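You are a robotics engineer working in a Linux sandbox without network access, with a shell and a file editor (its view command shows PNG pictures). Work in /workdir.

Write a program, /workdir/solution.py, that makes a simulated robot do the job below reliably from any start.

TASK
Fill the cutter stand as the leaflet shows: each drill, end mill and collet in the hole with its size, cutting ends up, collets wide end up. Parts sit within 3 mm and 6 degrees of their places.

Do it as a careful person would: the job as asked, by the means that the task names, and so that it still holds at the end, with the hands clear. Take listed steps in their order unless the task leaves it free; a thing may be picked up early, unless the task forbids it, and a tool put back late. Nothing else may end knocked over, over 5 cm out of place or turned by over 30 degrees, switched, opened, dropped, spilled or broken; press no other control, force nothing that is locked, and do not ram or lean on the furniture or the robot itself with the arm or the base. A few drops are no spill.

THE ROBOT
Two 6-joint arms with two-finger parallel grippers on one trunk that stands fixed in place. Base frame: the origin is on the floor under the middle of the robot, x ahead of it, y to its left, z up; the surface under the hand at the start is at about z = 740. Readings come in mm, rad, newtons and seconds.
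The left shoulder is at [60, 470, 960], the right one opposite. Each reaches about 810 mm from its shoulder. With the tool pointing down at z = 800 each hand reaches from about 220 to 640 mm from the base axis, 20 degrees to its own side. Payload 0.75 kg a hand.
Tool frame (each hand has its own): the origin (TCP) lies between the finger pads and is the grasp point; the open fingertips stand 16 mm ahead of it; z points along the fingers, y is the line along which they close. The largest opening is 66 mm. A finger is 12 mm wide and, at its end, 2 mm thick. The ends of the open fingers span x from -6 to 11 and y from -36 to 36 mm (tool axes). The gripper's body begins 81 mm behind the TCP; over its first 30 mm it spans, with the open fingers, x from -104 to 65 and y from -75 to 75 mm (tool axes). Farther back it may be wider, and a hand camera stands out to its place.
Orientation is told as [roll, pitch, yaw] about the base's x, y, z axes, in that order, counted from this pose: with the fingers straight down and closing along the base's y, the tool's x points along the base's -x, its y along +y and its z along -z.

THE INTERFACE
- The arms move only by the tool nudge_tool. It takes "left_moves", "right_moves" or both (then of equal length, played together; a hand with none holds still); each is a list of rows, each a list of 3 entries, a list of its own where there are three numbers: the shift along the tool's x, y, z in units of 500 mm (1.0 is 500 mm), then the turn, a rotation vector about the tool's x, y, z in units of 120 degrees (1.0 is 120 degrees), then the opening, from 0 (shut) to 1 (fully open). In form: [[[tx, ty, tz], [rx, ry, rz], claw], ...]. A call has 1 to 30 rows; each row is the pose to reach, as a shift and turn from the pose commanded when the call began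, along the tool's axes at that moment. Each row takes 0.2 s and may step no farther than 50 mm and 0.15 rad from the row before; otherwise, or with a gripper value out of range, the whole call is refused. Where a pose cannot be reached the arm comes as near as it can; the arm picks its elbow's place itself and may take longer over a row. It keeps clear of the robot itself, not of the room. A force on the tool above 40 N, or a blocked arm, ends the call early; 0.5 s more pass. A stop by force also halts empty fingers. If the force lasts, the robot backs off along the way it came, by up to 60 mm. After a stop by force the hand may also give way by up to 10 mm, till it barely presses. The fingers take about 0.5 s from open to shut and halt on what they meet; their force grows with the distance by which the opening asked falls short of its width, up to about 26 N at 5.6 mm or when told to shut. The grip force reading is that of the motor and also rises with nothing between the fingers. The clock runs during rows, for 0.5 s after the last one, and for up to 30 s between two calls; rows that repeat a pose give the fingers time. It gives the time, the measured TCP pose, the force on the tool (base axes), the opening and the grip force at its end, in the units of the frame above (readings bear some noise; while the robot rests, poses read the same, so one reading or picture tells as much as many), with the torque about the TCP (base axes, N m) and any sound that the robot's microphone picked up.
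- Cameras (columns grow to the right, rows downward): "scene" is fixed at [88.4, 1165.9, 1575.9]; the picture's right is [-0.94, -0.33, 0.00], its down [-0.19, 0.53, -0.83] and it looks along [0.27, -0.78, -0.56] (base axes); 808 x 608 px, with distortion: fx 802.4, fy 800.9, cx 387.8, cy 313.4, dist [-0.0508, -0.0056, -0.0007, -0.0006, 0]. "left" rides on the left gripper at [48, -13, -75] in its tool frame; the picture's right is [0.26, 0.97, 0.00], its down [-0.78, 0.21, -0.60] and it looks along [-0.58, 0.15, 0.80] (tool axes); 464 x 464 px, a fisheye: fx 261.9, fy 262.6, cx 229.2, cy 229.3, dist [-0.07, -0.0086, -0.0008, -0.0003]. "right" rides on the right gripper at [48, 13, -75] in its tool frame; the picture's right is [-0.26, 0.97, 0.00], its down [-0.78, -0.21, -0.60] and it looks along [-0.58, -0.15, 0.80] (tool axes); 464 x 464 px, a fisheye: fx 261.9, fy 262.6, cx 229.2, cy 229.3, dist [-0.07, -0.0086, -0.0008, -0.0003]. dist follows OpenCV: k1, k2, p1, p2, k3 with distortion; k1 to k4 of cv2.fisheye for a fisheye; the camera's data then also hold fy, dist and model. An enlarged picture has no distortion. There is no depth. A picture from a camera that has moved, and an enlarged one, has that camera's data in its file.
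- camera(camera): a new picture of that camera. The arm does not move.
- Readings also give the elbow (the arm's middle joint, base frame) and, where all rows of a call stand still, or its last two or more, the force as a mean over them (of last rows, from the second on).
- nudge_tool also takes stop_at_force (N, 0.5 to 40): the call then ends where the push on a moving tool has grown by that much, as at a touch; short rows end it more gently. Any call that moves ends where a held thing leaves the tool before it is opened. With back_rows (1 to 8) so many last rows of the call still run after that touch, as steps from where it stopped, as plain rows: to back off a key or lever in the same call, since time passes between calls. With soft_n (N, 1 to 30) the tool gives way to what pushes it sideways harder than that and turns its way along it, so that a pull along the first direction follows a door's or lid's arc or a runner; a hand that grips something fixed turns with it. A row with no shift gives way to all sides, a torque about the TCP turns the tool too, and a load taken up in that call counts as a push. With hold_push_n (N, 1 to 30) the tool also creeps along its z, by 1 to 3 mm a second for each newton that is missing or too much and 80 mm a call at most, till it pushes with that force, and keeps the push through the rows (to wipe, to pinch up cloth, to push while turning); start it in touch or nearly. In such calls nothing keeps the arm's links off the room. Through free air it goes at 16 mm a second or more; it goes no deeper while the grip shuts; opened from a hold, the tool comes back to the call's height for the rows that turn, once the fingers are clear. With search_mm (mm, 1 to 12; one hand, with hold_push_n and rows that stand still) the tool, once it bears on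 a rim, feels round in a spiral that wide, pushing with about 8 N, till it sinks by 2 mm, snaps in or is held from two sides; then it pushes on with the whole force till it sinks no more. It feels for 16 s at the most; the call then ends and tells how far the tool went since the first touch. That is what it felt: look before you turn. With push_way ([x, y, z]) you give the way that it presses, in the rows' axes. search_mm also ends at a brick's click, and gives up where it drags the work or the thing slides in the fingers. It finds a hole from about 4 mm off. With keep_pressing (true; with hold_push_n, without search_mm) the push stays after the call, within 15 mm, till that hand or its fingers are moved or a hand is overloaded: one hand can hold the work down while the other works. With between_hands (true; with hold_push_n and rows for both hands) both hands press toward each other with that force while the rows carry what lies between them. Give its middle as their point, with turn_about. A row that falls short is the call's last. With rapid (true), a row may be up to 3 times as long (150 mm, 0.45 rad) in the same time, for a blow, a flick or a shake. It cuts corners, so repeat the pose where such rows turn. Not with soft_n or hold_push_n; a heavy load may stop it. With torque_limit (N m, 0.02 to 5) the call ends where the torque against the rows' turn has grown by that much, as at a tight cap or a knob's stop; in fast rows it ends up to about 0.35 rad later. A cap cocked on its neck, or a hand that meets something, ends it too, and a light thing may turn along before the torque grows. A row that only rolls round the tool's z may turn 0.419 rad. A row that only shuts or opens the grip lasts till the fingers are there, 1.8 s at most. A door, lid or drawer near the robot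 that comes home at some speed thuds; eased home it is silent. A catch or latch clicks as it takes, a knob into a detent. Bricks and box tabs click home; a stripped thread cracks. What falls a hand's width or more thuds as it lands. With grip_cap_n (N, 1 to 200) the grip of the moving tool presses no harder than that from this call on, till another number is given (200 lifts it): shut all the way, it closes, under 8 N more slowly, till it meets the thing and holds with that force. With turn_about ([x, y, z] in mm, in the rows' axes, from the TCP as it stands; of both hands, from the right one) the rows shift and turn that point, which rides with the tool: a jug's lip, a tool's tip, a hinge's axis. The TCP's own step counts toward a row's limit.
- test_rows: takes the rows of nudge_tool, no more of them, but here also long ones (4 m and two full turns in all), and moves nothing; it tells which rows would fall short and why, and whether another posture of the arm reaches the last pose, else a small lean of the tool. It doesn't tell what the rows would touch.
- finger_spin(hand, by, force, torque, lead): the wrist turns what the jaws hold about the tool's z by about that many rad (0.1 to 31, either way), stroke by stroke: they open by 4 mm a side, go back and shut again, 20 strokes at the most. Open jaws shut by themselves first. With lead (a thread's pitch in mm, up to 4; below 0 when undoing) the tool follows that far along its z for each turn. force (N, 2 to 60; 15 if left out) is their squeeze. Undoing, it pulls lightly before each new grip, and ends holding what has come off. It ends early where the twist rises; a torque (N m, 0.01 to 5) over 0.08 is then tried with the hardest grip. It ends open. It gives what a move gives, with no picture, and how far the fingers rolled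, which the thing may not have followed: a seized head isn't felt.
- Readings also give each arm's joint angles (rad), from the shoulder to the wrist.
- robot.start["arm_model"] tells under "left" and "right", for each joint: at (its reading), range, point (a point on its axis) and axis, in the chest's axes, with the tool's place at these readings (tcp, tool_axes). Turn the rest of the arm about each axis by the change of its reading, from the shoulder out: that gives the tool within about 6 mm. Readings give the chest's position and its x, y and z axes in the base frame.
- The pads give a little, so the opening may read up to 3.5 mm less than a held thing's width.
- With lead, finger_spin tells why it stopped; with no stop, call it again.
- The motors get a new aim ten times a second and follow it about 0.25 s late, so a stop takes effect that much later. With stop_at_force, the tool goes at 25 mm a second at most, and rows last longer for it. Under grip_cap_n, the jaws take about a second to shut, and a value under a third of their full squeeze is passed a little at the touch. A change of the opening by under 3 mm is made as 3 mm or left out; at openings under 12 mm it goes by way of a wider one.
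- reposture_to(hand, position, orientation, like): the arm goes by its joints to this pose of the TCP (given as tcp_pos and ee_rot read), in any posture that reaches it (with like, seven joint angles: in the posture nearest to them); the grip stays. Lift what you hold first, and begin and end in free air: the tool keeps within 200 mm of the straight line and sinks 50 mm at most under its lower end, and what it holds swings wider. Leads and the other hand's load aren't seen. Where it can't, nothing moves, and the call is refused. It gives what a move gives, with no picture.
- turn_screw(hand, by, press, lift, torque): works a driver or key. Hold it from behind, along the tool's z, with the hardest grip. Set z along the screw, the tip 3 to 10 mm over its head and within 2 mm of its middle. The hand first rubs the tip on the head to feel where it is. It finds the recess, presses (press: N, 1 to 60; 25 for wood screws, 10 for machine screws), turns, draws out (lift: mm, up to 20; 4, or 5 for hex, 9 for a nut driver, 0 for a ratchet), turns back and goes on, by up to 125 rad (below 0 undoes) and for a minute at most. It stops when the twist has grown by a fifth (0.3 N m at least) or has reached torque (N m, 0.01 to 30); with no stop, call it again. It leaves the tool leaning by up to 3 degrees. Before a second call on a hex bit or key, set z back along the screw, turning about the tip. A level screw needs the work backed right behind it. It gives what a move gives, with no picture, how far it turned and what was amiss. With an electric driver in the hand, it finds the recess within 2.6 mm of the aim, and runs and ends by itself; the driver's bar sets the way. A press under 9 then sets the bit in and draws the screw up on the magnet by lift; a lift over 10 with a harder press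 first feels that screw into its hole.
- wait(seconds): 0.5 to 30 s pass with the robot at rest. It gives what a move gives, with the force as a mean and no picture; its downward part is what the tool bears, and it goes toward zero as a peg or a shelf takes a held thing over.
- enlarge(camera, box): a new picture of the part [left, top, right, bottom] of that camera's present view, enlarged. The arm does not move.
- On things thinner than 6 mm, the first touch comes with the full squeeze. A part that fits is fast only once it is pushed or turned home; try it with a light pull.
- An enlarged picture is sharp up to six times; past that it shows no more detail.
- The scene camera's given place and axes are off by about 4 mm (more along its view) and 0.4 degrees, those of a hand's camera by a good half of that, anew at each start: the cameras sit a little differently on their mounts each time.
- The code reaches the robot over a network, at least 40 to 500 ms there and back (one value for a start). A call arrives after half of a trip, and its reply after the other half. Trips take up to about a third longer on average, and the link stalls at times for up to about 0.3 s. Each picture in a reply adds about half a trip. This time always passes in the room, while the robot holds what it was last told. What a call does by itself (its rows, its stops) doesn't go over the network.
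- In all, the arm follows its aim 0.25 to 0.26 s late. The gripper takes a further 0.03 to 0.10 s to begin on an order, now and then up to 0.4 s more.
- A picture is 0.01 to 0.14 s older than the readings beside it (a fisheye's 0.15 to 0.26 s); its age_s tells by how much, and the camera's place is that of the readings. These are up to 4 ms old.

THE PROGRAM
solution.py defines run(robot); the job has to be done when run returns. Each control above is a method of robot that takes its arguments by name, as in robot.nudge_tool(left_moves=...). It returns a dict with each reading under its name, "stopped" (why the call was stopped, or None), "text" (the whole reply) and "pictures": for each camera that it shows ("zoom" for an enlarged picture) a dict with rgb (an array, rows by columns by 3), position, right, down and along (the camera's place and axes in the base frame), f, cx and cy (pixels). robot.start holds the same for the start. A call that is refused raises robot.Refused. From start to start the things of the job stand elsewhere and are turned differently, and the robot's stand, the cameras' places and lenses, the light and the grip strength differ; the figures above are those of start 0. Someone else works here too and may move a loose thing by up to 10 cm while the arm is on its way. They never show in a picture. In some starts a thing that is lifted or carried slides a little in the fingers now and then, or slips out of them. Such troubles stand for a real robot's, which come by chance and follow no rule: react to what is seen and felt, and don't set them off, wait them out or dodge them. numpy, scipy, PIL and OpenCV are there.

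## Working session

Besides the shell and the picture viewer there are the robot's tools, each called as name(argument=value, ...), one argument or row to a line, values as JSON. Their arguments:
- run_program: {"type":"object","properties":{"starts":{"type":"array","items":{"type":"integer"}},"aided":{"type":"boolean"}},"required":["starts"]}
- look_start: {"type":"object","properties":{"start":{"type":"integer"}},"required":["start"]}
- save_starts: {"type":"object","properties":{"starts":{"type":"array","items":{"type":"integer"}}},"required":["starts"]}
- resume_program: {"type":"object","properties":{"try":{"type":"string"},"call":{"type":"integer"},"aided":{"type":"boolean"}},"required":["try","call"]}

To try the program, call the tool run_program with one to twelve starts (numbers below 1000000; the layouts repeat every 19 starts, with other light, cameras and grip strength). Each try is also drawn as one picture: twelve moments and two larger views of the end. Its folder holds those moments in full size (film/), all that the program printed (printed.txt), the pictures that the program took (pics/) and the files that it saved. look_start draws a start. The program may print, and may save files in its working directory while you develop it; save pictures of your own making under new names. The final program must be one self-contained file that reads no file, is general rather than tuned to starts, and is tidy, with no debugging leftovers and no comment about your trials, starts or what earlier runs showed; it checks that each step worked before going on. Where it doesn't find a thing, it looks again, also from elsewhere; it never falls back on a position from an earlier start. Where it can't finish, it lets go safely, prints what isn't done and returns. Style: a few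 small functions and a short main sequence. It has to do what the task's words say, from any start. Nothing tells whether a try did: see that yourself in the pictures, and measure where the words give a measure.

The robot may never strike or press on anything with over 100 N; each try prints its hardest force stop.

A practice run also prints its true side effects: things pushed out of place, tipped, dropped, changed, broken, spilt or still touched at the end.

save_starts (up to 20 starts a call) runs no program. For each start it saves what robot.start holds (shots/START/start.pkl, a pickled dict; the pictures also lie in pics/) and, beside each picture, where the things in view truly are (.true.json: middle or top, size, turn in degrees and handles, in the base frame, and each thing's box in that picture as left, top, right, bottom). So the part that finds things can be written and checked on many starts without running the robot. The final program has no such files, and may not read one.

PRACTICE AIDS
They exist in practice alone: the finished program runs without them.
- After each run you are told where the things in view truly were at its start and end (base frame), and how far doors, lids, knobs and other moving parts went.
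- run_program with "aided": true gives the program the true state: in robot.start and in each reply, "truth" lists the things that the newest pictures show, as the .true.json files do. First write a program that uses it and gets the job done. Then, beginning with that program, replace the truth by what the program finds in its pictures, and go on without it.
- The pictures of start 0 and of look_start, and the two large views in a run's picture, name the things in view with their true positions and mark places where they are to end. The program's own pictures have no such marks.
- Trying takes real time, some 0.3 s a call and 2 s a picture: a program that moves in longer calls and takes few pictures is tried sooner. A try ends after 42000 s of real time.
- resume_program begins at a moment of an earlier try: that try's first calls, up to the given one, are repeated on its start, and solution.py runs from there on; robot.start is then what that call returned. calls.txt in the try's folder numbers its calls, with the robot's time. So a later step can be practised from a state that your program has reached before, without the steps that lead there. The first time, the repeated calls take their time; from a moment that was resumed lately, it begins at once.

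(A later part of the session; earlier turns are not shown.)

View /workdir/runs/002_start4/pics/001_zoom.png

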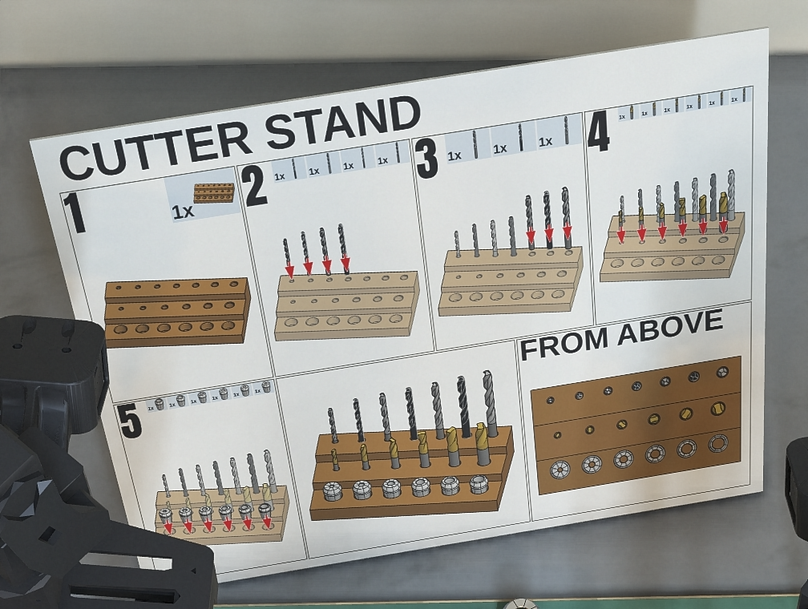

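View /workdir/runs/002_start4/pics/002_zoom.png

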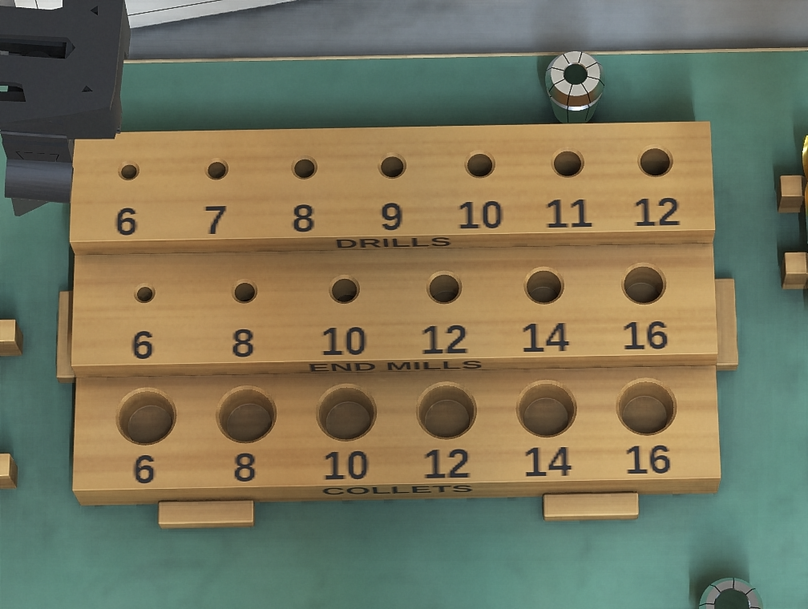

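View /workdir/runs/002_start4/pics/003_zoom.png

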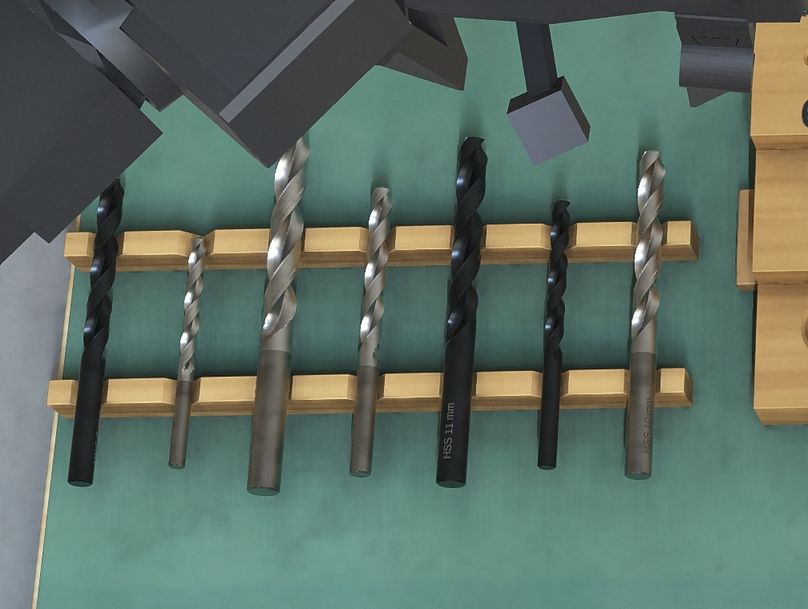

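View /workdir/runs/002_start4/pics/004_zoom.png

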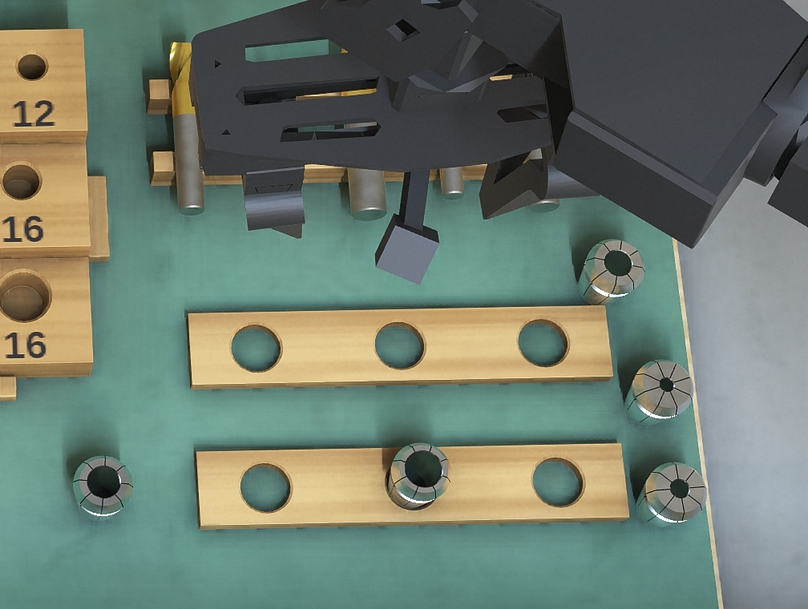

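View /workdir/runs/002_start4/pics/006_left.png

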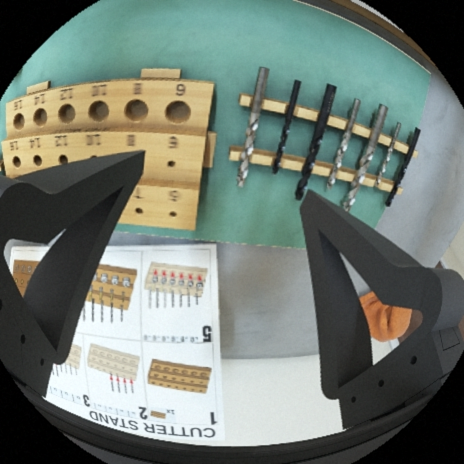

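View /workdir/runs/002_start4/pics/007_zoom.png

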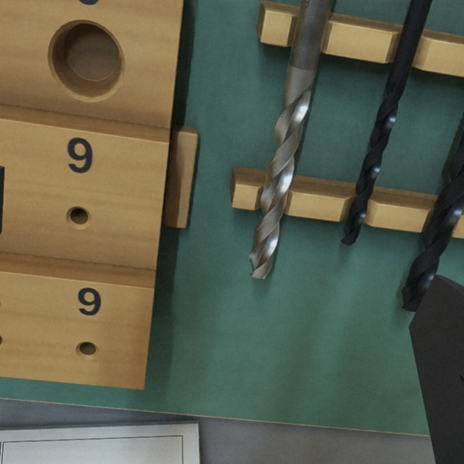

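View /workdir/runs/002_start4/film.png

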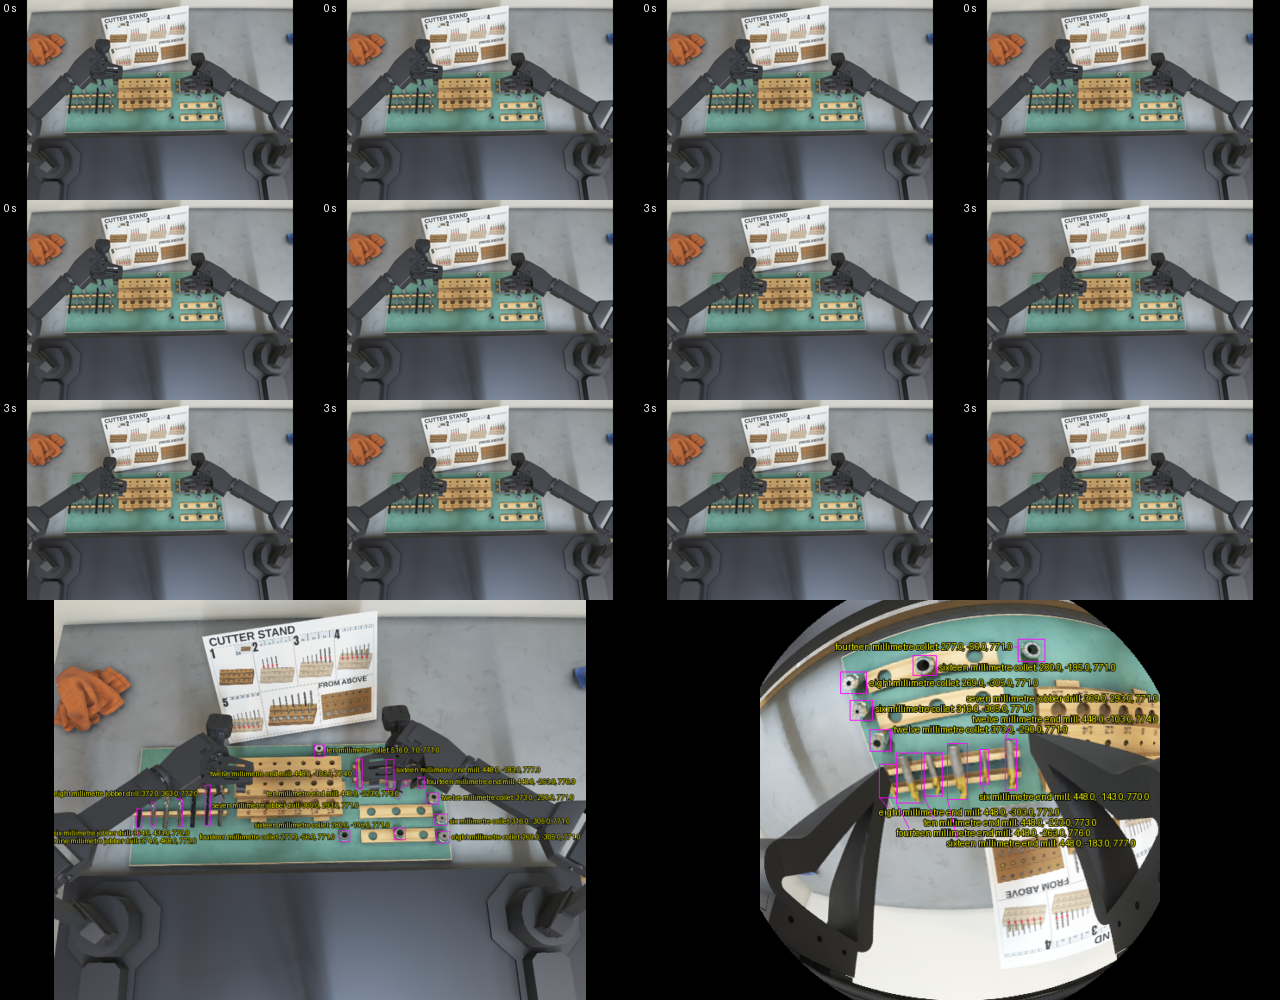

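```bash
mkdir -p /workdir/dev; cd /workdir; cat > dev/base.py <<'EOF'
import numpy as np, pickle, json
from scipy.spatial.transform import Rotation as Rot
np.set_printoptions(precision=3,suppress=True,linewidth=170)
DOWN=np.diag([-1.,1,-1])
def rotv(v): return Rot.from_rotvec(v).as_matrix()
def logr(R): return Rot.from_matrix(R).as_rotvec()
def pose(R,p):
    T=np.eye(4); T[:3,:3]=R; T[:3,3]=p; return T
def inv(T): return pose(T[:3,:3].T,-T[:3,:3].T@T[:3,3])
def rpy(a): return Rot.from_euler('xyz',a).as_matrix()@DOWN
def ori(tilt,yaw=0,roll=0):
    "tilt>0: fingers point ahead"
    return rpy(np.radians([roll,-tilt,yaw]))
J=[0,1,3,4,5,6]
class Kin:
    def __init__(s,m,chest=(0,0,960)):
        s.q0=np.array(m['at'])[J]; s.lim=np.array(m['range'])[J]
        s.pt=np.array(m['point'])[J]+chest; s.ax=np.array(m['axis'])[J]; s.ax/=np.linalg.norm(s.ax,axis=1)[:,None]
        s.M=pose(Rot.from_matrix(np.array(m['tool_axes']).T).as_matrix(),np.array(m['tcp'])+chest)
    def fk(s,q,jac=False):
        T=np.eye(4); cols=[]
        for a,p,d in zip(s.ax,s.pt,q-s.q0):
            cols.append((T[:3,:3]@a,T[:3,:3]@p+T[:3,3]))
            R=rotv(a*d); T=T@pose(R,p-R@p)
        T=T@s.M
        if not jac: return T
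        return T,np.array([np.r_[np.cross(a,T[:3,3]-p),a] for a,p in cols]).T
    def ik(s,T,q):
        q=np.array(q,float)
        for i in range(60):
            F,Jm=s.fk(q,True)
            e=np.r_[T[:3,3]-F[:3,3],200*logr(T[:3,:3]@F[:3,:3].T)]
            if np.linalg.norm(e)<1e-3: break
            Jm[3:]*=200
            d=np.linalg.solve(Jm.T@Jm+4*np.eye(6),Jm.T@e); d*=min(1,0.3/np.abs(d).max())
            q=np.clip(q+d,s.lim[:,0],s.lim[:,1])
        return q,np.linalg.norm(e)
class Arm:
    def __init__(s,robot,side,log):
        s.robot=robot; s.side=side; s.r=robot.start; s.log=log
        s.kin=Kin(robot.start['arm_model'][side]) if 'arm_model' in robot.start else None
        s.cmd=s.read(); s.claw=1.
    def read(s): return pose(rpy(s.r[s.side+'_ee_rot']),s.r[s.side+'_tcp_pos'])
    def q(s): return np.array(s.r[s.side+'_joint angles'])[J]
    def rows(s,Ts,claws=None,tag='',**kw):
        Ci=inv(s.cmd); rows=[]
        claws=claws or [s.claw]*len(Ts)
        for T,c in zip(Ts,claws):
            D=Ci@T; rows.append([(D[:3,3]/500).tolist(),(logr(D[:3,:3])/np.radians(120)).tolist(),float(c)])
        s.r=s.robot.nudge_tool(**{s.side+'_moves':rows},**kw); s.cmd=Ts[-1].copy(); s.claw=claws[-1]
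        s.log.append(dict(kind='move',side=s.side,tag=tag,cmd=s.cmd.copy(),r={k:v for k,v in s.r.items() if k!='pictures'}))
        if s.r['stopped']: print('STOP',s.r['text'])
        return s.r
    def go(s,T,step=40,ang=0.13,hold=0,**kw):
        A=s.cmd; w=logr(T[:3,:3]@A[:3,:3].T); d=T[:3,3]-A[:3,3]
        n=max(1,int(np.ceil(max(np.linalg.norm(d)/step,np.linalg.norm(w)/ang))))
        Ts=[pose(rotv(w*k/n)@A[:3,:3],A[:3,3]+d*k/n) for k in range(1,n+1)]+[T]*hold
        for i in range(0,len(Ts),30): r=s.rows(Ts[i:i+30],**kw)
        return r
    def shot(s,box=None,tag=''):
        r=s.robot.camera(camera=s.side) if box is None else s.robot.enlarge(camera=s.side,box=[int(b) for b in box])
        p=list(r['pictures'].values())[0]
        s.log.append(dict(kind='pic',side=s.side,tag=tag,cmd=s.cmd.copy(),pic=p,box=box,r={k:v for k,v in s.r.items() if k!='pictures'},truth=r.get('truth')))
        return p
def origin(truth):
    return np.array([t for t in truth if t['name']=='twelve millimetre end mill'][0]['centre'])*[1,1,0]
def proj(p,P):
    P=np.atleast_2d(P); X=(P-p['position'])@np.array([p['right'],p['down'],p['along']]).T
    x=X[:,:2]/X[:,2:]; r=np.linalg.norm(x,axis=1)+1e-12; m=p.get('model'); d=p.get('dist')
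    if m=='fisheye':
        th=np.arctan2(np.linalg.norm(X[:,:2],axis=1),X[:,2]); x=X[:,:2]/(np.linalg.norm(X[:,:2],axis=1)[:,None]+1e-12)*(th*(1+d[0]*th**2+d[1]*th**4+d[2]*th**6+d[3]*th**8))[:,None]
    elif m=='radial':
        a,b=x.T; k=1+d[0]*r**2+d[1]*r**4
        x=np.c_[a*k+2*d[2]*a*b+d[3]*(r*r+2*a*a),b*k+d[2]*(r*r+2*b*b)+2*d[3]*a*b]
    return x*[p['f'],p.get('fy',p['f'])]+[p['cx'],p['cy']]
EOF
cat > solution.py <<'EOF'
import sys; sys.path.insert(0,'/workdir/dev')
from base import *
def run(robot):
    log=[]; o=origin(robot.start['truth'])
    L=Arm(robot,'left',log); R=Arm(robot,'right',log)
    print(robot.wait(seconds=1)['text'])
    L.go(pose(ori(0),[300,450,1100])); R.go(pose(ori(0),[300,-450,1100]))
    sc=robot.start['pictures']['scene']
    for c,h in [((-40,180,780),(80,140,25)),((-40,110,780),(70,70,25)),((-40,250,780),(70,70,25)),((-70,460,770),(80,125,10)),((0,-100,770),(60,125,10)),((-135,-92,760),(55,100,5))]:
        P=o+c+np.array([[a,b,d] for a in(-1,1) for b in(-1,1) for d in(-1,1)])*h
        u=proj(sc,P); b=np.clip(np.r_[u.min(0),u.max(0)],0,[807,607,807,607]).astype(int).tolist()
        r=robot.enlarge(camera='scene',box=b); log.append(dict(kind='scene',pic=r['pictures']['zoom'],box=b))
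    for p,t,y in [((-60,180,930),0,0),((-60,200,900),0,0),((-100,220,900),-20,0),((-60,250,880),30,0),((-20,280,850),45,0),((-20,180,850),45,0),((-20,80,850),45,-20),((-60,460,880),0,0),((-80,460,830),-30,0)]:
        L.go(pose(ori(t,y),o+p),hold=2); L.shot(); L.shot([112,20,352,260])
    L.go(pose(ori(0),[300,450,1100]))
    for p,t,y in [((0,-100,900),0,0),((-120,-100,900),0,0),((-100,-90,830),35,0),((-80,80,900),30,30)]:
        R.go(pose(ori(t,y),o+p),hold=2); R.shot(); R.shot([112,20,352,260])
    pickle.dump(dict(log=log,o=o,start=robot.start),open('log.pkl','wb'))
EOF
```

```text
(no output)
```

run_program(
  starts=[9,6],
  aided=true,
)

```text
start 9: the program ran to its end; ended at 42 s after 49 calls; force stops 0; side effects: none; picture: runs/003_start9/film.png
truly, at the start (base frame, mm): six millimetre collet middle [280.0, -310.0, 771.0], turned -90.0 degrees; eight millimetre collet middle [345.0, -245.0, 771.0], turned -90.0 degrees; ten millimetre collet middle [280.0, -180.0, 771.0], turned -90.0 degrees; twelve millimetre collet middle [539.0, -259.0, 771.0], turned -30.0 degrees; fourteen millimetre collet middle [325.0, -138.0, 771.0], turned -109.0 degrees; sixteen millimetre collet middle [267.0, -120.0, 771.0], turned 152.0 degrees; six millimetre end mill middle [448.0, -193.0, 770.0], turned -90.0 degrees; eight millimetre end mill middle [448.0, -353.0, 772.0], turned -90.0 degrees; ten millimetre end mill middle [448.0, -273.0, 773.0], turned -90.0 degrees; twelve millimetre end mill middle [448.0, -153.0, 774.0], turned -90.0 degrees; fourteen millimetre end mill middle [448.0, -313.0, 776.0], turned -90.0 degrees; sixteen millimetre end mill middle [448.0, -233.0, 777.0], turned -90.0 degrees; six millimetre jobber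 drill middle [364.0, 383.0, 770.0], turned -90.0 degrees; seven millimetre jobber drill middle [369.0, 243.0, 771.0], turned -90.0 degrees; eight millimetre jobber drill middle [372.0, 313.0, 772.0], turned -90.0 degrees; nine millimetre jobber drill middle [374.0, 418.0, 772.0], turned -90.0 degrees
truly, at the end (base frame, mm): six millimetre collet middle [280.0, -310.0, 771.0], turned -90.0 degrees; eight millimetre collet middle [345.0, -245.0, 771.0], turned -90.0 degrees; ten millimetre collet middle [280.0, -180.0, 771.0], turned -90.0 degrees; twelve millimetre collet middle [539.0, -259.0, 771.0], turned -30.0 degrees; fourteen millimetre collet middle [325.0, -138.0, 771.0], turned -109.0 degrees; sixteen millimetre collet middle [267.0, -120.0, 771.0], turned 152.0 degrees; six millimetre end mill middle [448.0, -193.0, 770.0], turned -90.0 degrees; eight millimetre end mill middle [448.0, -353.0, 772.0], turned -90.0 degrees; ten millimetre end mill middle [448.0, -273.0, 773.0], turned -90.0 degrees; twelve millimetre end mill middle [448.0, -153.0, 774.0], turned -90.0 degrees; fourteen millimetre end mill middle [448.0, -313.0, 776.0], turned -90.0 degrees; sixteen millimetre end mill middle [448.0, -233.0, 777.0], turned -90.0 degrees; six millimetre jobber drill middle [364.0, 383.0, 770.0], turned -90.0 degrees; seven millimetre jobber drill middle [369.0, 243.0, 771.0], turned -90.0 degrees; eight millimetre jobber drill middle [372.0, 313.0, 772.0], turned -90.0 degrees; nine millimetre jobber drill middle [374.0, 418.0, 772.0], turned -90.0 degrees
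t: 1.6
left_tcp_pos: [383.9, 163.9, 976.3]
left_ee_rot: [0.012, 0.016, -0.003]
left_wrist_force: [3.1, -2.4, 1.8]
left_mean force: [2.79, -2.68, 1.57]
left_wrist_torque: [0.11, 0.0, 0.04]
left_finger_gap: 66.0
left_grip_force: 0.0
left_joint angles: [0.756, 0.33, 0.0, 1.403, 0.002, 1.429, 0.752]
left_elbow: [172.0, 365.0, 1225.2]
right_tcp_pos: [358.1, -214.6, 1018.7]
right_ee_rot: [-0.014, 0.017, 0.004]
right_wrist_force: [2.0, 1.5, 0.3]
right_mean force: [-0.22, -0.17, 0.01]
right_wrist_torque: [-0.02, 0.08, -0.02]
right_finger_gap: 66.0
right_grip_force: 0.0
right_joint angles: [0.709, 0.133, 0.0, 1.541, 0.0, 1.491, 0.703]
right_elbow: [135.0, -406.0, 1249.0]
chest position: [-0.2, 0.1, 960.2]
chest axes: [[1.0, 0.0, 0.0], [0.0, 1.0, 0.0], [0.0, 0.0, 1.0]]

start 6: the program ran to its end; ended at 56 s after 49 calls; force stops 0; side effects: none; picture: runs/003_start6/film.png
truly, at the start (base frame, mm): six millimetre collet middle [280.0, -210.0, 771.0], turned -90.0 degrees; eight millimetre collet middle [369.0, -257.0, 771.0], turned -70.0 degrees; ten millimetre collet middle [290.0, 34.0, 771.0], turned -158.0 degrees; twelve millimetre collet middle [267.0, -15.0, 771.0], turned -88.0 degrees; fourteen millimetre collet middle [293.0, 89.0, 771.0], turned 134.0 degrees; sixteen millimetre collet middle [316.0, -260.0, 771.0], turned 59.0 degrees; six millimetre end mill middle [448.0, -93.0, 770.0], turned -90.0 degrees; eight millimetre end mill middle [448.0, -253.0, 772.0], turned -90.0 degrees; ten millimetre end mill middle [448.0, -173.0, 773.0], turned -90.0 degrees; twelve millimetre end mill middle [448.0, -53.0, 774.0], turned -90.0 degrees; fourteen millimetre end mill middle [448.0, -213.0, 776.0], turned -90.0 degrees; sixteen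 millimetre end mill middle [448.0, -133.0, 777.0], turned -90.0 degrees; six millimetre jobber drill middle [364.0, 483.0, 770.0], turned -90.0 degrees; seven millimetre jobber drill middle [369.0, 343.0, 771.0], turned -90.0 degrees; eight millimetre jobber drill middle [372.0, 413.0, 772.0], turned -90.0 degrees; nine millimetre jobber drill middle [374.0, 518.0, 772.0], turned -90.0 degrees
truly, at the end (base frame, mm): six millimetre collet middle [280.0, -210.0, 771.0], turned -90.0 degrees; eight millimetre collet middle [369.0, -257.0, 771.0], turned -70.0 degrees; ten millimetre collet middle [290.0, 34.0, 771.0], turned -158.0 degrees; twelve millimetre collet middle [267.0, -15.0, 771.0], turned -88.0 degrees; fourteen millimetre collet middle [293.0, 89.0, 771.0], turned 134.0 degrees; sixteen millimetre collet middle [316.0, -260.0, 771.0], turned 59.0 degrees; six millimetre end mill middle [448.0, -93.0, 770.0], turned -90.0 degrees; eight millimetre end mill middle [448.0, -253.0, 772.0], turned -90.0 degrees; ten millimetre end mill middle [448.0, -173.0, 773.0], turned -90.0 degrees; twelve millimetre end mill middle [448.0, -53.0, 774.0], turned -90.0 degrees; fourteen millimetre end mill middle [448.0, -213.0, 776.0], turned -90.0 degrees; sixteen millimetre end mill middle [448.0, -133.0, 777.0], turned -90.0 degrees; six millimetre jobber drill middle [364.0, 483.0, 770.0], turned -90.0 degrees; seven millimetre jobber drill middle [369.0, 343.0, 771.0], turned -90.0 degrees; eight millimetre jobber drill middle [372.0, 413.0, 772.0], turned -90.0 degrees; nine millimetre jobber drill middle [374.0, 518.0, 772.0], turned -90.0 degrees
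t: 1.8
left_tcp_pos: [330.9, 255.8, 1053.6]
left_ee_rot: [0.014, 0.015, -0.001]
left_wrist_force: [-0.7, -0.1, 0.5]
left_mean force: [-0.88, 0.18, -0.1]
left_wrist_torque: [0.08, -0.03, 0.04]
left_finger_gap: 66.0
left_grip_force: 0.1
left_joint angles: [0.668, -0.033, 0.0, 1.632, 0.0, 1.564, 0.667]
left_elbow: [98.9, 439.1, 1262.0]
right_tcp_pos: [286.8, -17.9, 1036.5]
right_ee_rot: [-0.025, 0.012, 0.007]
right_wrist_force: [-2.5, -6.6, -3.0]
right_mean force: [-3.36, -6.66, -3.33]
right_wrist_torque: [0.08, -0.02, -0.01]
right_finger_gap: 66.0
right_grip_force: 0.1
right_joint angles: [1.107, 0.595, 0.0, 0.77, 0.002, 1.803, 1.098]
right_elbow: [158.1, -276.1, 1175.0]
chest position: [0.1, 0.0, 959.8]
chest axes: [[1.0, 0.0, 0.0], [0.0, 1.0, 0.0], [0.0, 0.0, 1.0]]
```

```bash
cd /workdir; cat > dev/mont.py <<'EOF'
import cv2, numpy as np
def mont(ims,cols,name,size=None,labels=None):
    ims=[np.ascontiguousarray(im if size is None else cv2.resize(im,size,interpolation=cv2.INTER_AREA)).copy() for im in ims]
    ims=[im if im.ndim==3 else np.dstack([im]*3) for im in ims]
    for i,im in enumerate(ims): cv2.putText(im,str(i if labels is None else labels[i]),(4,18),0,0.6,(255,0,0),2)
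    while len(ims)%cols: ims.append(np.zeros_like(ims[0]))
    cv2.imwrite('/workdir/v/'+name+'.png',np.vstack([np.hstack(ims[k:k+cols]) for k in range(0,len(ims),cols)])[:,:,::-1])
EOF
python3 - <<'EOF'
import sys; sys.path.insert(0,'dev')
from base import *; from mont import mont
d=pickle.load(open('runs/003_start9/log.pkl','rb'))
ps=[e for e in d['log'] if e['kind']=='pic']
mont([e['pic']['rgb'] for e in ps[0::2]][:12],4,'a')
mont([e['pic']['rgb'] for e in ps[1::2]][:12],4,'b')
for run in ['003_start9','003_start6']:
  d=pickle.load(open(f'runs/{run}/log.pkl','rb'))
  K={s:Kin(d['start']['arm_model'][s]) for s in ['left','right']}
  for e in d['log']:
    if e['kind']=='move':
        s=e['side']; r=e['r']; T=pose(rpy(r[s+'_ee_rot']),r[s+'_tcp_pos']); q=np.array(r[s+'_joint angles'])[J]
        F=K[s].fk(q); qc,err=K[s].ik(e['cmd'],q)
        print(s[0],'dp',T[:3,3]-e['cmd'][:3,3],'dw',np.degrees(logr(T[:3,:3]@e['cmd'][:3,:3].T)).round(1),'fk',(F[:3,3]-T[:3,3]).round(1),'dq',((q-qc)*1000).round(),round(err,1))
EOF
```

```text
l dp [-0.5 -1.2 -3.3] dw [-0.5  0.1  0.2] fk [ 0.5  0.2 -0. ] dq [-3. -0. 11.  9. -9.  2.] 0.0
r dp [1.4 0.8 0. ] dw [ 0.4 -0.1 -0.3] fk [ 0.   0.4 -0.2] dq [-1.  3. -1.  7. -5.  5.] 0.0
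l dp [1.8 1.1 0.8] dw [ 0.1  0.1 -0.1] fk [-0.3  0.2  0. ] dq [-3.  3. -7. -1.  8. -6.] 0.0
l dp [-0.9 -1.8 -9. ] dw [0.9 0.6 0.2] fk [ 0.1 -0.3  0.3] dq [  4.  27. -19.  -1.   9.   6.] 0.0
l dp [ 1.2 -2.4  1.4] dw [ 0.1 -0.5 -0.2] fk [-0.3 -0.4 -0.2] dq [  5.   6. -17.  -7.   4.   7.] 0.0
l dp [ 2.6  2.2 -5.7] dw [0.8 0.3 0.4] fk [ 0.2  0.3 -0.1] dq [-6. 17. -7. -3.  7. -2.] 0.0
l dp [ 1.  -3.4  6.5] dw [-0.3 -0.6 -0.4] fk [-0.1 -0.2  0.3] dq [ 3. -9. -7. -1.  3. -9.] 0.0
l dp [1.4 3.1 1.1] dw [ 0.1 -0.2  0.2] fk [-0.3  0.2 -0.6] dq [-4. -6. 11. -6. -1.  5.] 0.0
l dp [ 3.7  3.4 -1.2] dw [ 0.4 -0.1  0.7] fk [ 0.  -0.5  1. ] dq [-5.  3. -5. -4. 10.  3.] 0.0
l dp [-0.4 -2.9 -2.7] dw [-0.4  0.1  0.1] fk [-0.4 -0.2  0.3] dq [ 5.  6.  1.  9. -8.  3.] 0.0
l dp [-2.2 -2.9  1.8] dw [-0.4 -0.4 -0.1] fk [-0.4  0.4 -0.5] dq [  7. -10.  11.   5.  -7.  -2.] 0.0
l dp [-2.5 -0.5 -6.1] dw [-1.   0.7  0. ] fk [ 0.3  0.  -0.3] dq [-11.  -2.  23.  17.  -9.  -9.] 0.0
r dp [-2.1 -2.9  1.4] dw [ 0.2  0.4 -0.1] fk [0.1 0.2 0. ] dq [-6. -8.  8.  6.  5. -8.] 0.0
r dp [ 2.8  1.2 -2.3] dw [ 0.   0.3 -0.1] fk [ 0.3 -0.6 -0.2] dq [ -5.  15. -11.   2.   0.  -4.] 0.0
r dp [4.2 1.9 5.1] dw [ 0.8 -0.8 -0.4] fk [ 0.1  0.2 -0.1] dq [-5. -7. -8. -8.  1. 10.] 0.0
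r dp [ 2.3 -3.   0.8] dw [-0.2 -0.2 -0.4] fk [ 0.1 -0.  -0.4] dq [-6. -3.  4. -8.  1.  7.] 0.0
l dp [ 1.7 -0.7 -0.5] dw [-0.3 -0.   0.1] fk [ 0.1  0.3 -0.2] dq [-3.  5. -2.  5. -5. -0.] 0.0
r dp [-0.6 -0.3 -3.9] dw [ 1.1  0.5 -0.3] fk [ 0.5 -0.3 -0.1] dq [-18.   2.  12.  19.  -7. -10.] 0.0
l dp [-0.6  1.7  0. ] dw [ 0.4  0.1 -0.2] fk [-0.3 -0.3 -0.2] dq [ 0. -1.  2. -3.  6. -4.] 0.0
l dp [ 0.9 -1.8 -3. ] dw [0.5 0.3 0.1] fk [0.1 0.2 0. ] dq [  2.  16. -15.  -4.   9.   5.] 0.0
l dp [-0.6  0.   0.1] dw [ 0.4 -0.2 -0.3] fk [ 0.  -0.1  0. ] dq [ 4.  0. -2. -7.  3.  5.] 0.0
l dp [ 2.9  1.3 -3.8] dw [0.7 0.4 0.5] fk [ 0.2 -0.2  0.4] dq [ -6.  17. -14.   4.  11.  -7.] 0.0
l dp [ 2.3 -4.   5.5] dw [-0.6 -0.5 -0.1] fk [0.3 0.4 0.1] dq [  2.  -6. -11.   8.   2.  -8.] 0.0
l dp [-0.1  2.6  1.8] dw [-0.   0.   0.3] fk [ 0.2  0.3 -0.3] dq [-3. -7.  7.  1.  3.  2.] 0.0
l dp [1.9 4.8 0.7] dw [ 0.5 -0.1  0.4] fk [ 0.1 -0.3  0.4] dq [-5. -6.  6.  4.  7. -9.] 0.0
l dp [-3.2 -1.9 -5.2] dw [-0.2  1.   0.2] fk [ 0.2 -0.4  0.3] dq [ 4. 11.  5.  9. -2.  3.] 0.0
l dp [-2.3 -3.7  0. ] dw [-0.3  0.1 -0.2] fk [ 0.  0. -0.] dq [ 8. -2.  6.  8. -1. -1.] 0.0
l dp [-0.9 -0.4 -5.2] dw [-0.8  1.1 -0.2] fk [ 0.1 -0.3  0.2] dq [-10.   7.  11.  16.  -1. -12.] 0.0
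r dp [-2.5 -1.   0.6] dw [0.6 0.5 0.1] fk [-0.4  0.   0.2] dq [ -4. -10.  15.  16.  -4.  -9.] 0.0
r dp [ 0.   0.3 -4.1] dw [0.1 0.6 0.1] fk [ 0.3 -0.4 -0.1] dq [ -5.  10.  -0.   9.  -3. -11.] 0.0
r dp [3.4 2.4 6.3] dw [ 0.8 -0.2 -0.3] fk [-0.3  1.   0.9] dq [ -4. -11. -12.  10.   2. -11.] 0.0
r dp [ 1.  -2.2  2.2] dw [-0.   0.1 -0.5] fk [-0.3 -0.2  0.1] dq [-3. -7.  4.  1.  6.  2.] 0.0
```

View /workdir/v/a.png

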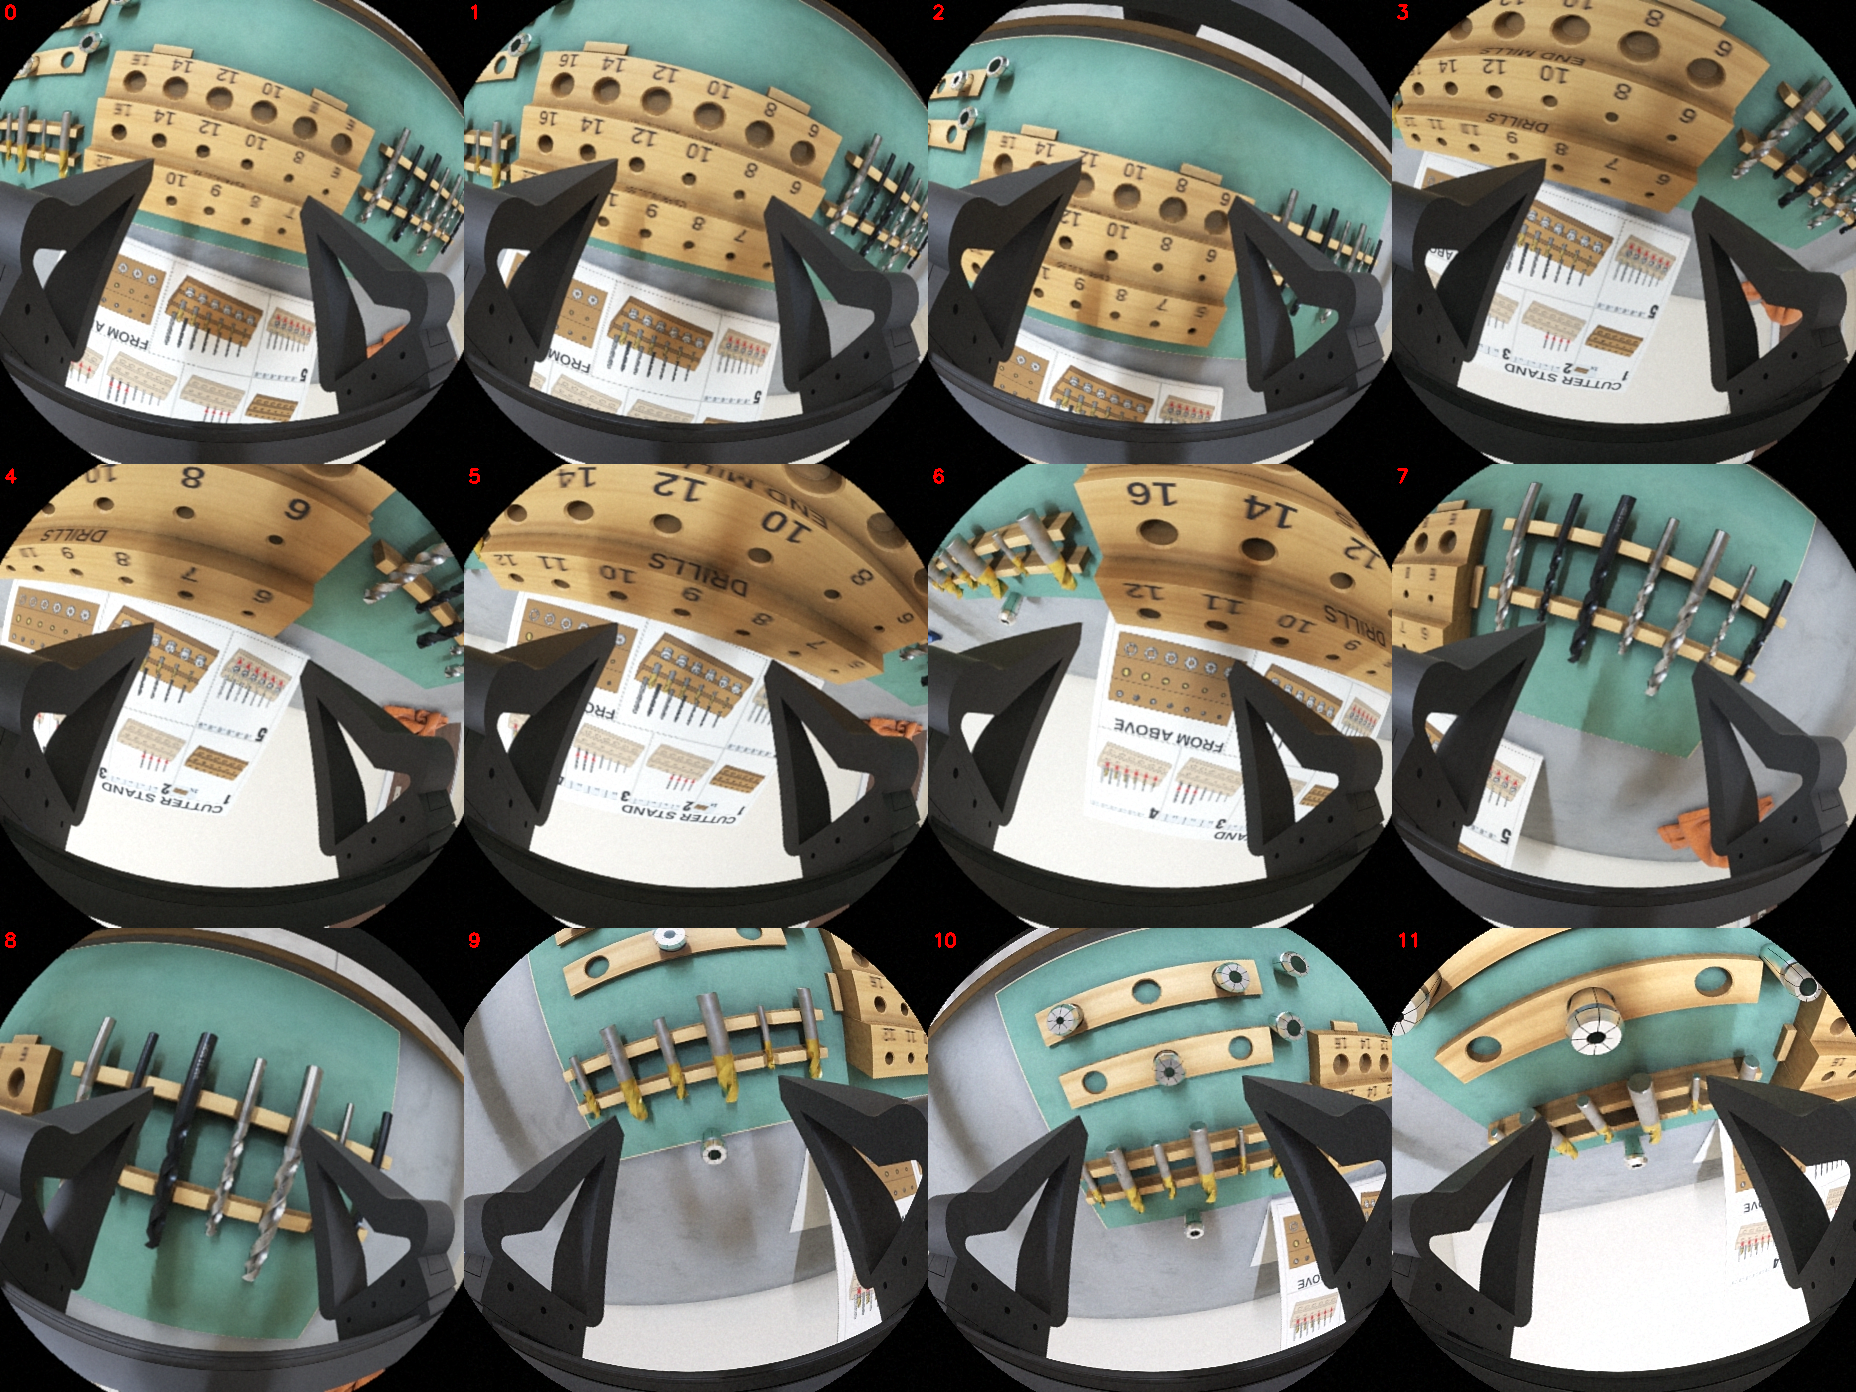

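```bash
cd /workdir; python3 - <<'EOF'
import sys; sys.path.insert(0,'dev')
from base import *; from mont import mont
d=pickle.load(open('runs/003_start9/log.pkl','rb')); e=pickle.load(open('runs/003_start6/log.pkl','rb'))
a=[x['pic']['rgb'] for x in d['log'] if x['kind']=='scene']; b=[x['pic']['rgb'] for x in e['log'] if x['kind']=='scene']
print([x.shape for x in a+b])
mont([a[0],b[0],b[2],a[4]],2,'a')
EOF
```

```text
[(609, 808, 3), (609, 808, 3), (609, 808, 3), (609, 808, 3), (609, 808, 3), (609, 808, 3), (609, 808, 3), (609, 808, 3), (609, 808, 3), (609, 808, 3), (609, 808, 3), (609, 808, 3)]
```

View /workdir/v/a.png

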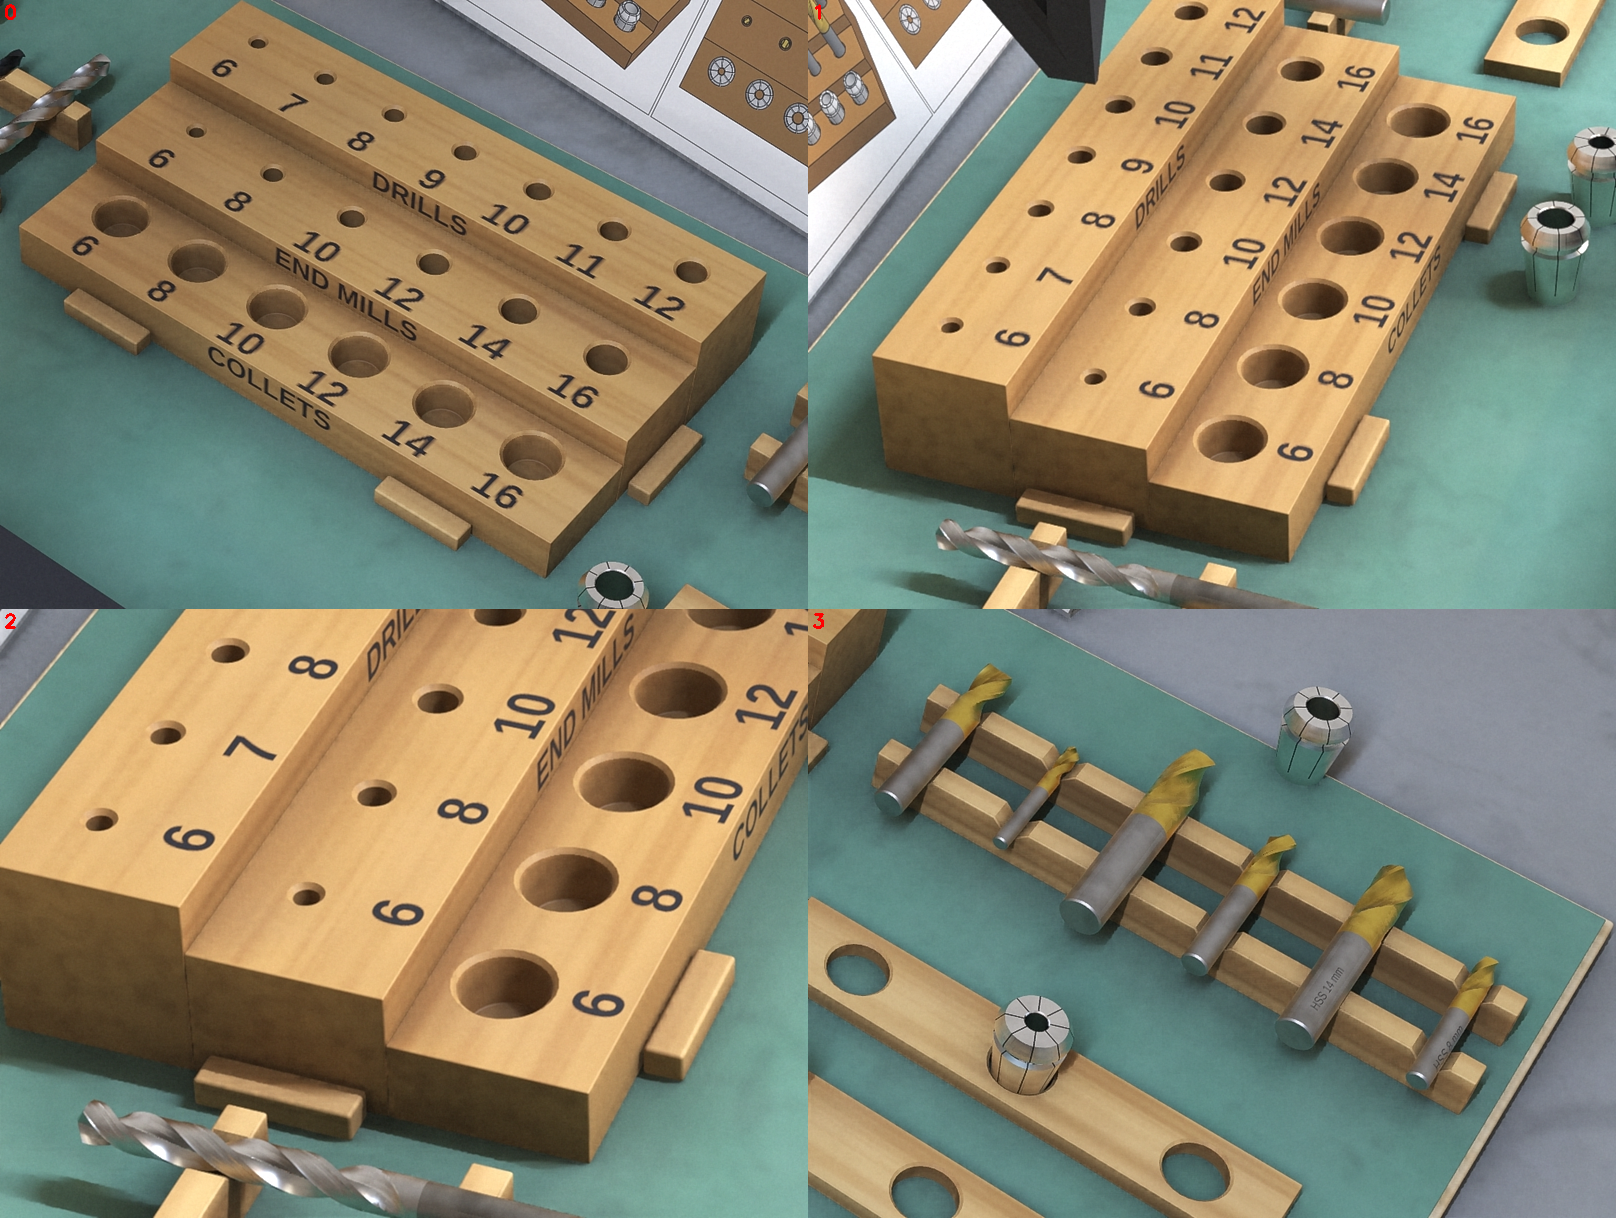

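```bash
cd /workdir; python3 - <<'EOF'
import sys; sys.path.insert(0,'dev')
from base import *; from mont import mont
from scipy.optimize import least_squares
d=pickle.load(open('runs/003_start9/log.pkl','rb')); e=pickle.load(open('runs/003_start6/log.pkl','rb'))
a=[x['pic'] for x in d['log'] if x['kind']=='scene']; b=[x['pic'] for x in e['log'] if x['kind']=='scene']
c={k:np.array(v) for k,v in json.load(open('runs/002_start4/pics/002_zoom.json')).items()}
names='cy W x0 x1 x2 x3 z1 z2 z3 hc hm hd pc pm pd'.split()
g0=np.array([180,130,-110,-60,-10,40,775,790,805,-75,-28,20,40,40,35.])
def pt(g,k):
    G=dict(zip(names,g))
    if k[0]=='d': return [G['hd'],G['cy']+(3-k[1])*G['pd'],G['z3']]
    if k[0]=='m': return [G['hm'],G['cy']+(2.5-k[1])*G['pm'],G['z2']]
    if k[0]=='c': return [G['hc'],G['cy']+(2.5-k[1])*G['pc'],G['z1']]
    return [G['x%d'%k[1]],G['cy']+k[2]*G['W'],G['z%d'%k[3]] if k[3] else 754]
def holes(r,l): return [((r,i),u) for i,u in enumerate(l)]
A=holes('d',[(258,42),(324,77),(393,114),(464,151),(537,190),(613,230),(691,271)])+holes('m',[(196,131),(272,173),(351,217),(433,262),(518,310),(606,359)])+holes('c',[(120,216),(196,260),(276,306),(358,354),(443,404),(532,455)])+[(('k',3,-1,3),(766,272)),(('k',2,-1,3),(701,344)),(('k',1,-1,2),(627,444)),(('k',0,-1,1),(551,543)),(('k',0,-1,0),(547,577)),(('k',0,1,1),(20,229)),(('k',1,1,2),(96,140)),(('k',2,1,3),(171,55))]
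B=holes('d',[(952,324),(997,265),(1040,208),(1080,155),(1119,104),(1156,56),(1191,11)])+holes('m',[(1095,376),(1141,307),(1185,241),(1226,181),(1265,123),(1301,69)])+holes('c',[(1232,438),(1273,366),(1313,298),(1351,235),(1386,176),(1418,119)])+[(('k',3,1,3),(873,355)),(('k',2,1,3),(1006,386)),(('k',1,1,2),(1146,450)),(('k',0,1,1),(1289,514)),(('k',0,1,0),(1288,563)),(('k',0,-1,1),(1516,97)),(('k',1,-1,2),(1399,45)),(('k',3,1,0),(885,466))]
B=[(k,(u[0]-808,u[1])) for k,u in B]
C=holes('d',[(129,171),(217,169),(304,168),(392,166),(480,164),(567,163),(655,161)])+holes('m',[(145,294),(244,292),(344,290),(444,288),(544,286),(644,284)])+holes('c',[(146,415),(246,413),(346,411),(446,409),(546,408),(646,406)])+[(('k',3,-1,3),(710,122)),(('k',2,-1,3),(714,233)),(('k',1,-1,2),(717,355)),(('k',0,-1,1),(720,479)),(('k',0,1,1),(73,491)),(('k',1,1,2),(72,366)),(('k',2,1,3),(70,244))]
V=[(a[0],d['o'],A),(b[0],e['o'],B),(c,np.array([448,-103,0]),C)]
def res(x):
    g=x[:15]; out=[]
    for i,(p,o,obs) in enumerate(V):
        dx=x[15+6*i:21+6*i]; R=rotv(dx[3:]); p=dict(p,position=p['position']+dx[:3],**{k:R@p[k] for k in('right','down','along')})
        out.append((proj(p,np.array([pt(g,k) for k,u in obs])+o)-[u for k,u in obs]).ravel()); out.append(dx/[3,3,3,.005,.005,.005])
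    return np.concatenate(out)
s=least_squares(res,np.r_[g0,np.zeros(18)]); print(dict(zip(names,s.x[:15].round(2).tolist())),s.x[15:],np.abs(s.fun).max(),s.fun.std())
EOF
```

```text
{'cy': 183.08, 'W': 134.96, 'x0': -113.79, 'x1': -63.9, 'x2': -14.16, 'x3': 35.74, 'z1': 775.44, 'z2': 789.02, 'z3': 802.97, 'hc': -81.91, 'hm': -32.18, 'hd': 17.82, 'pc': 42.06, 'pm': 42.03, 'pd': 37.0} [ 2.048 -0.047  0.648 -0.006  0.004 -0.002 -3.247  0.766 -2.044  0.011  0.006 -0.003  1.199 -0.719  0.814 -0.001  0.001  0.002] 3.369663307540293 0.7472485898454028
```

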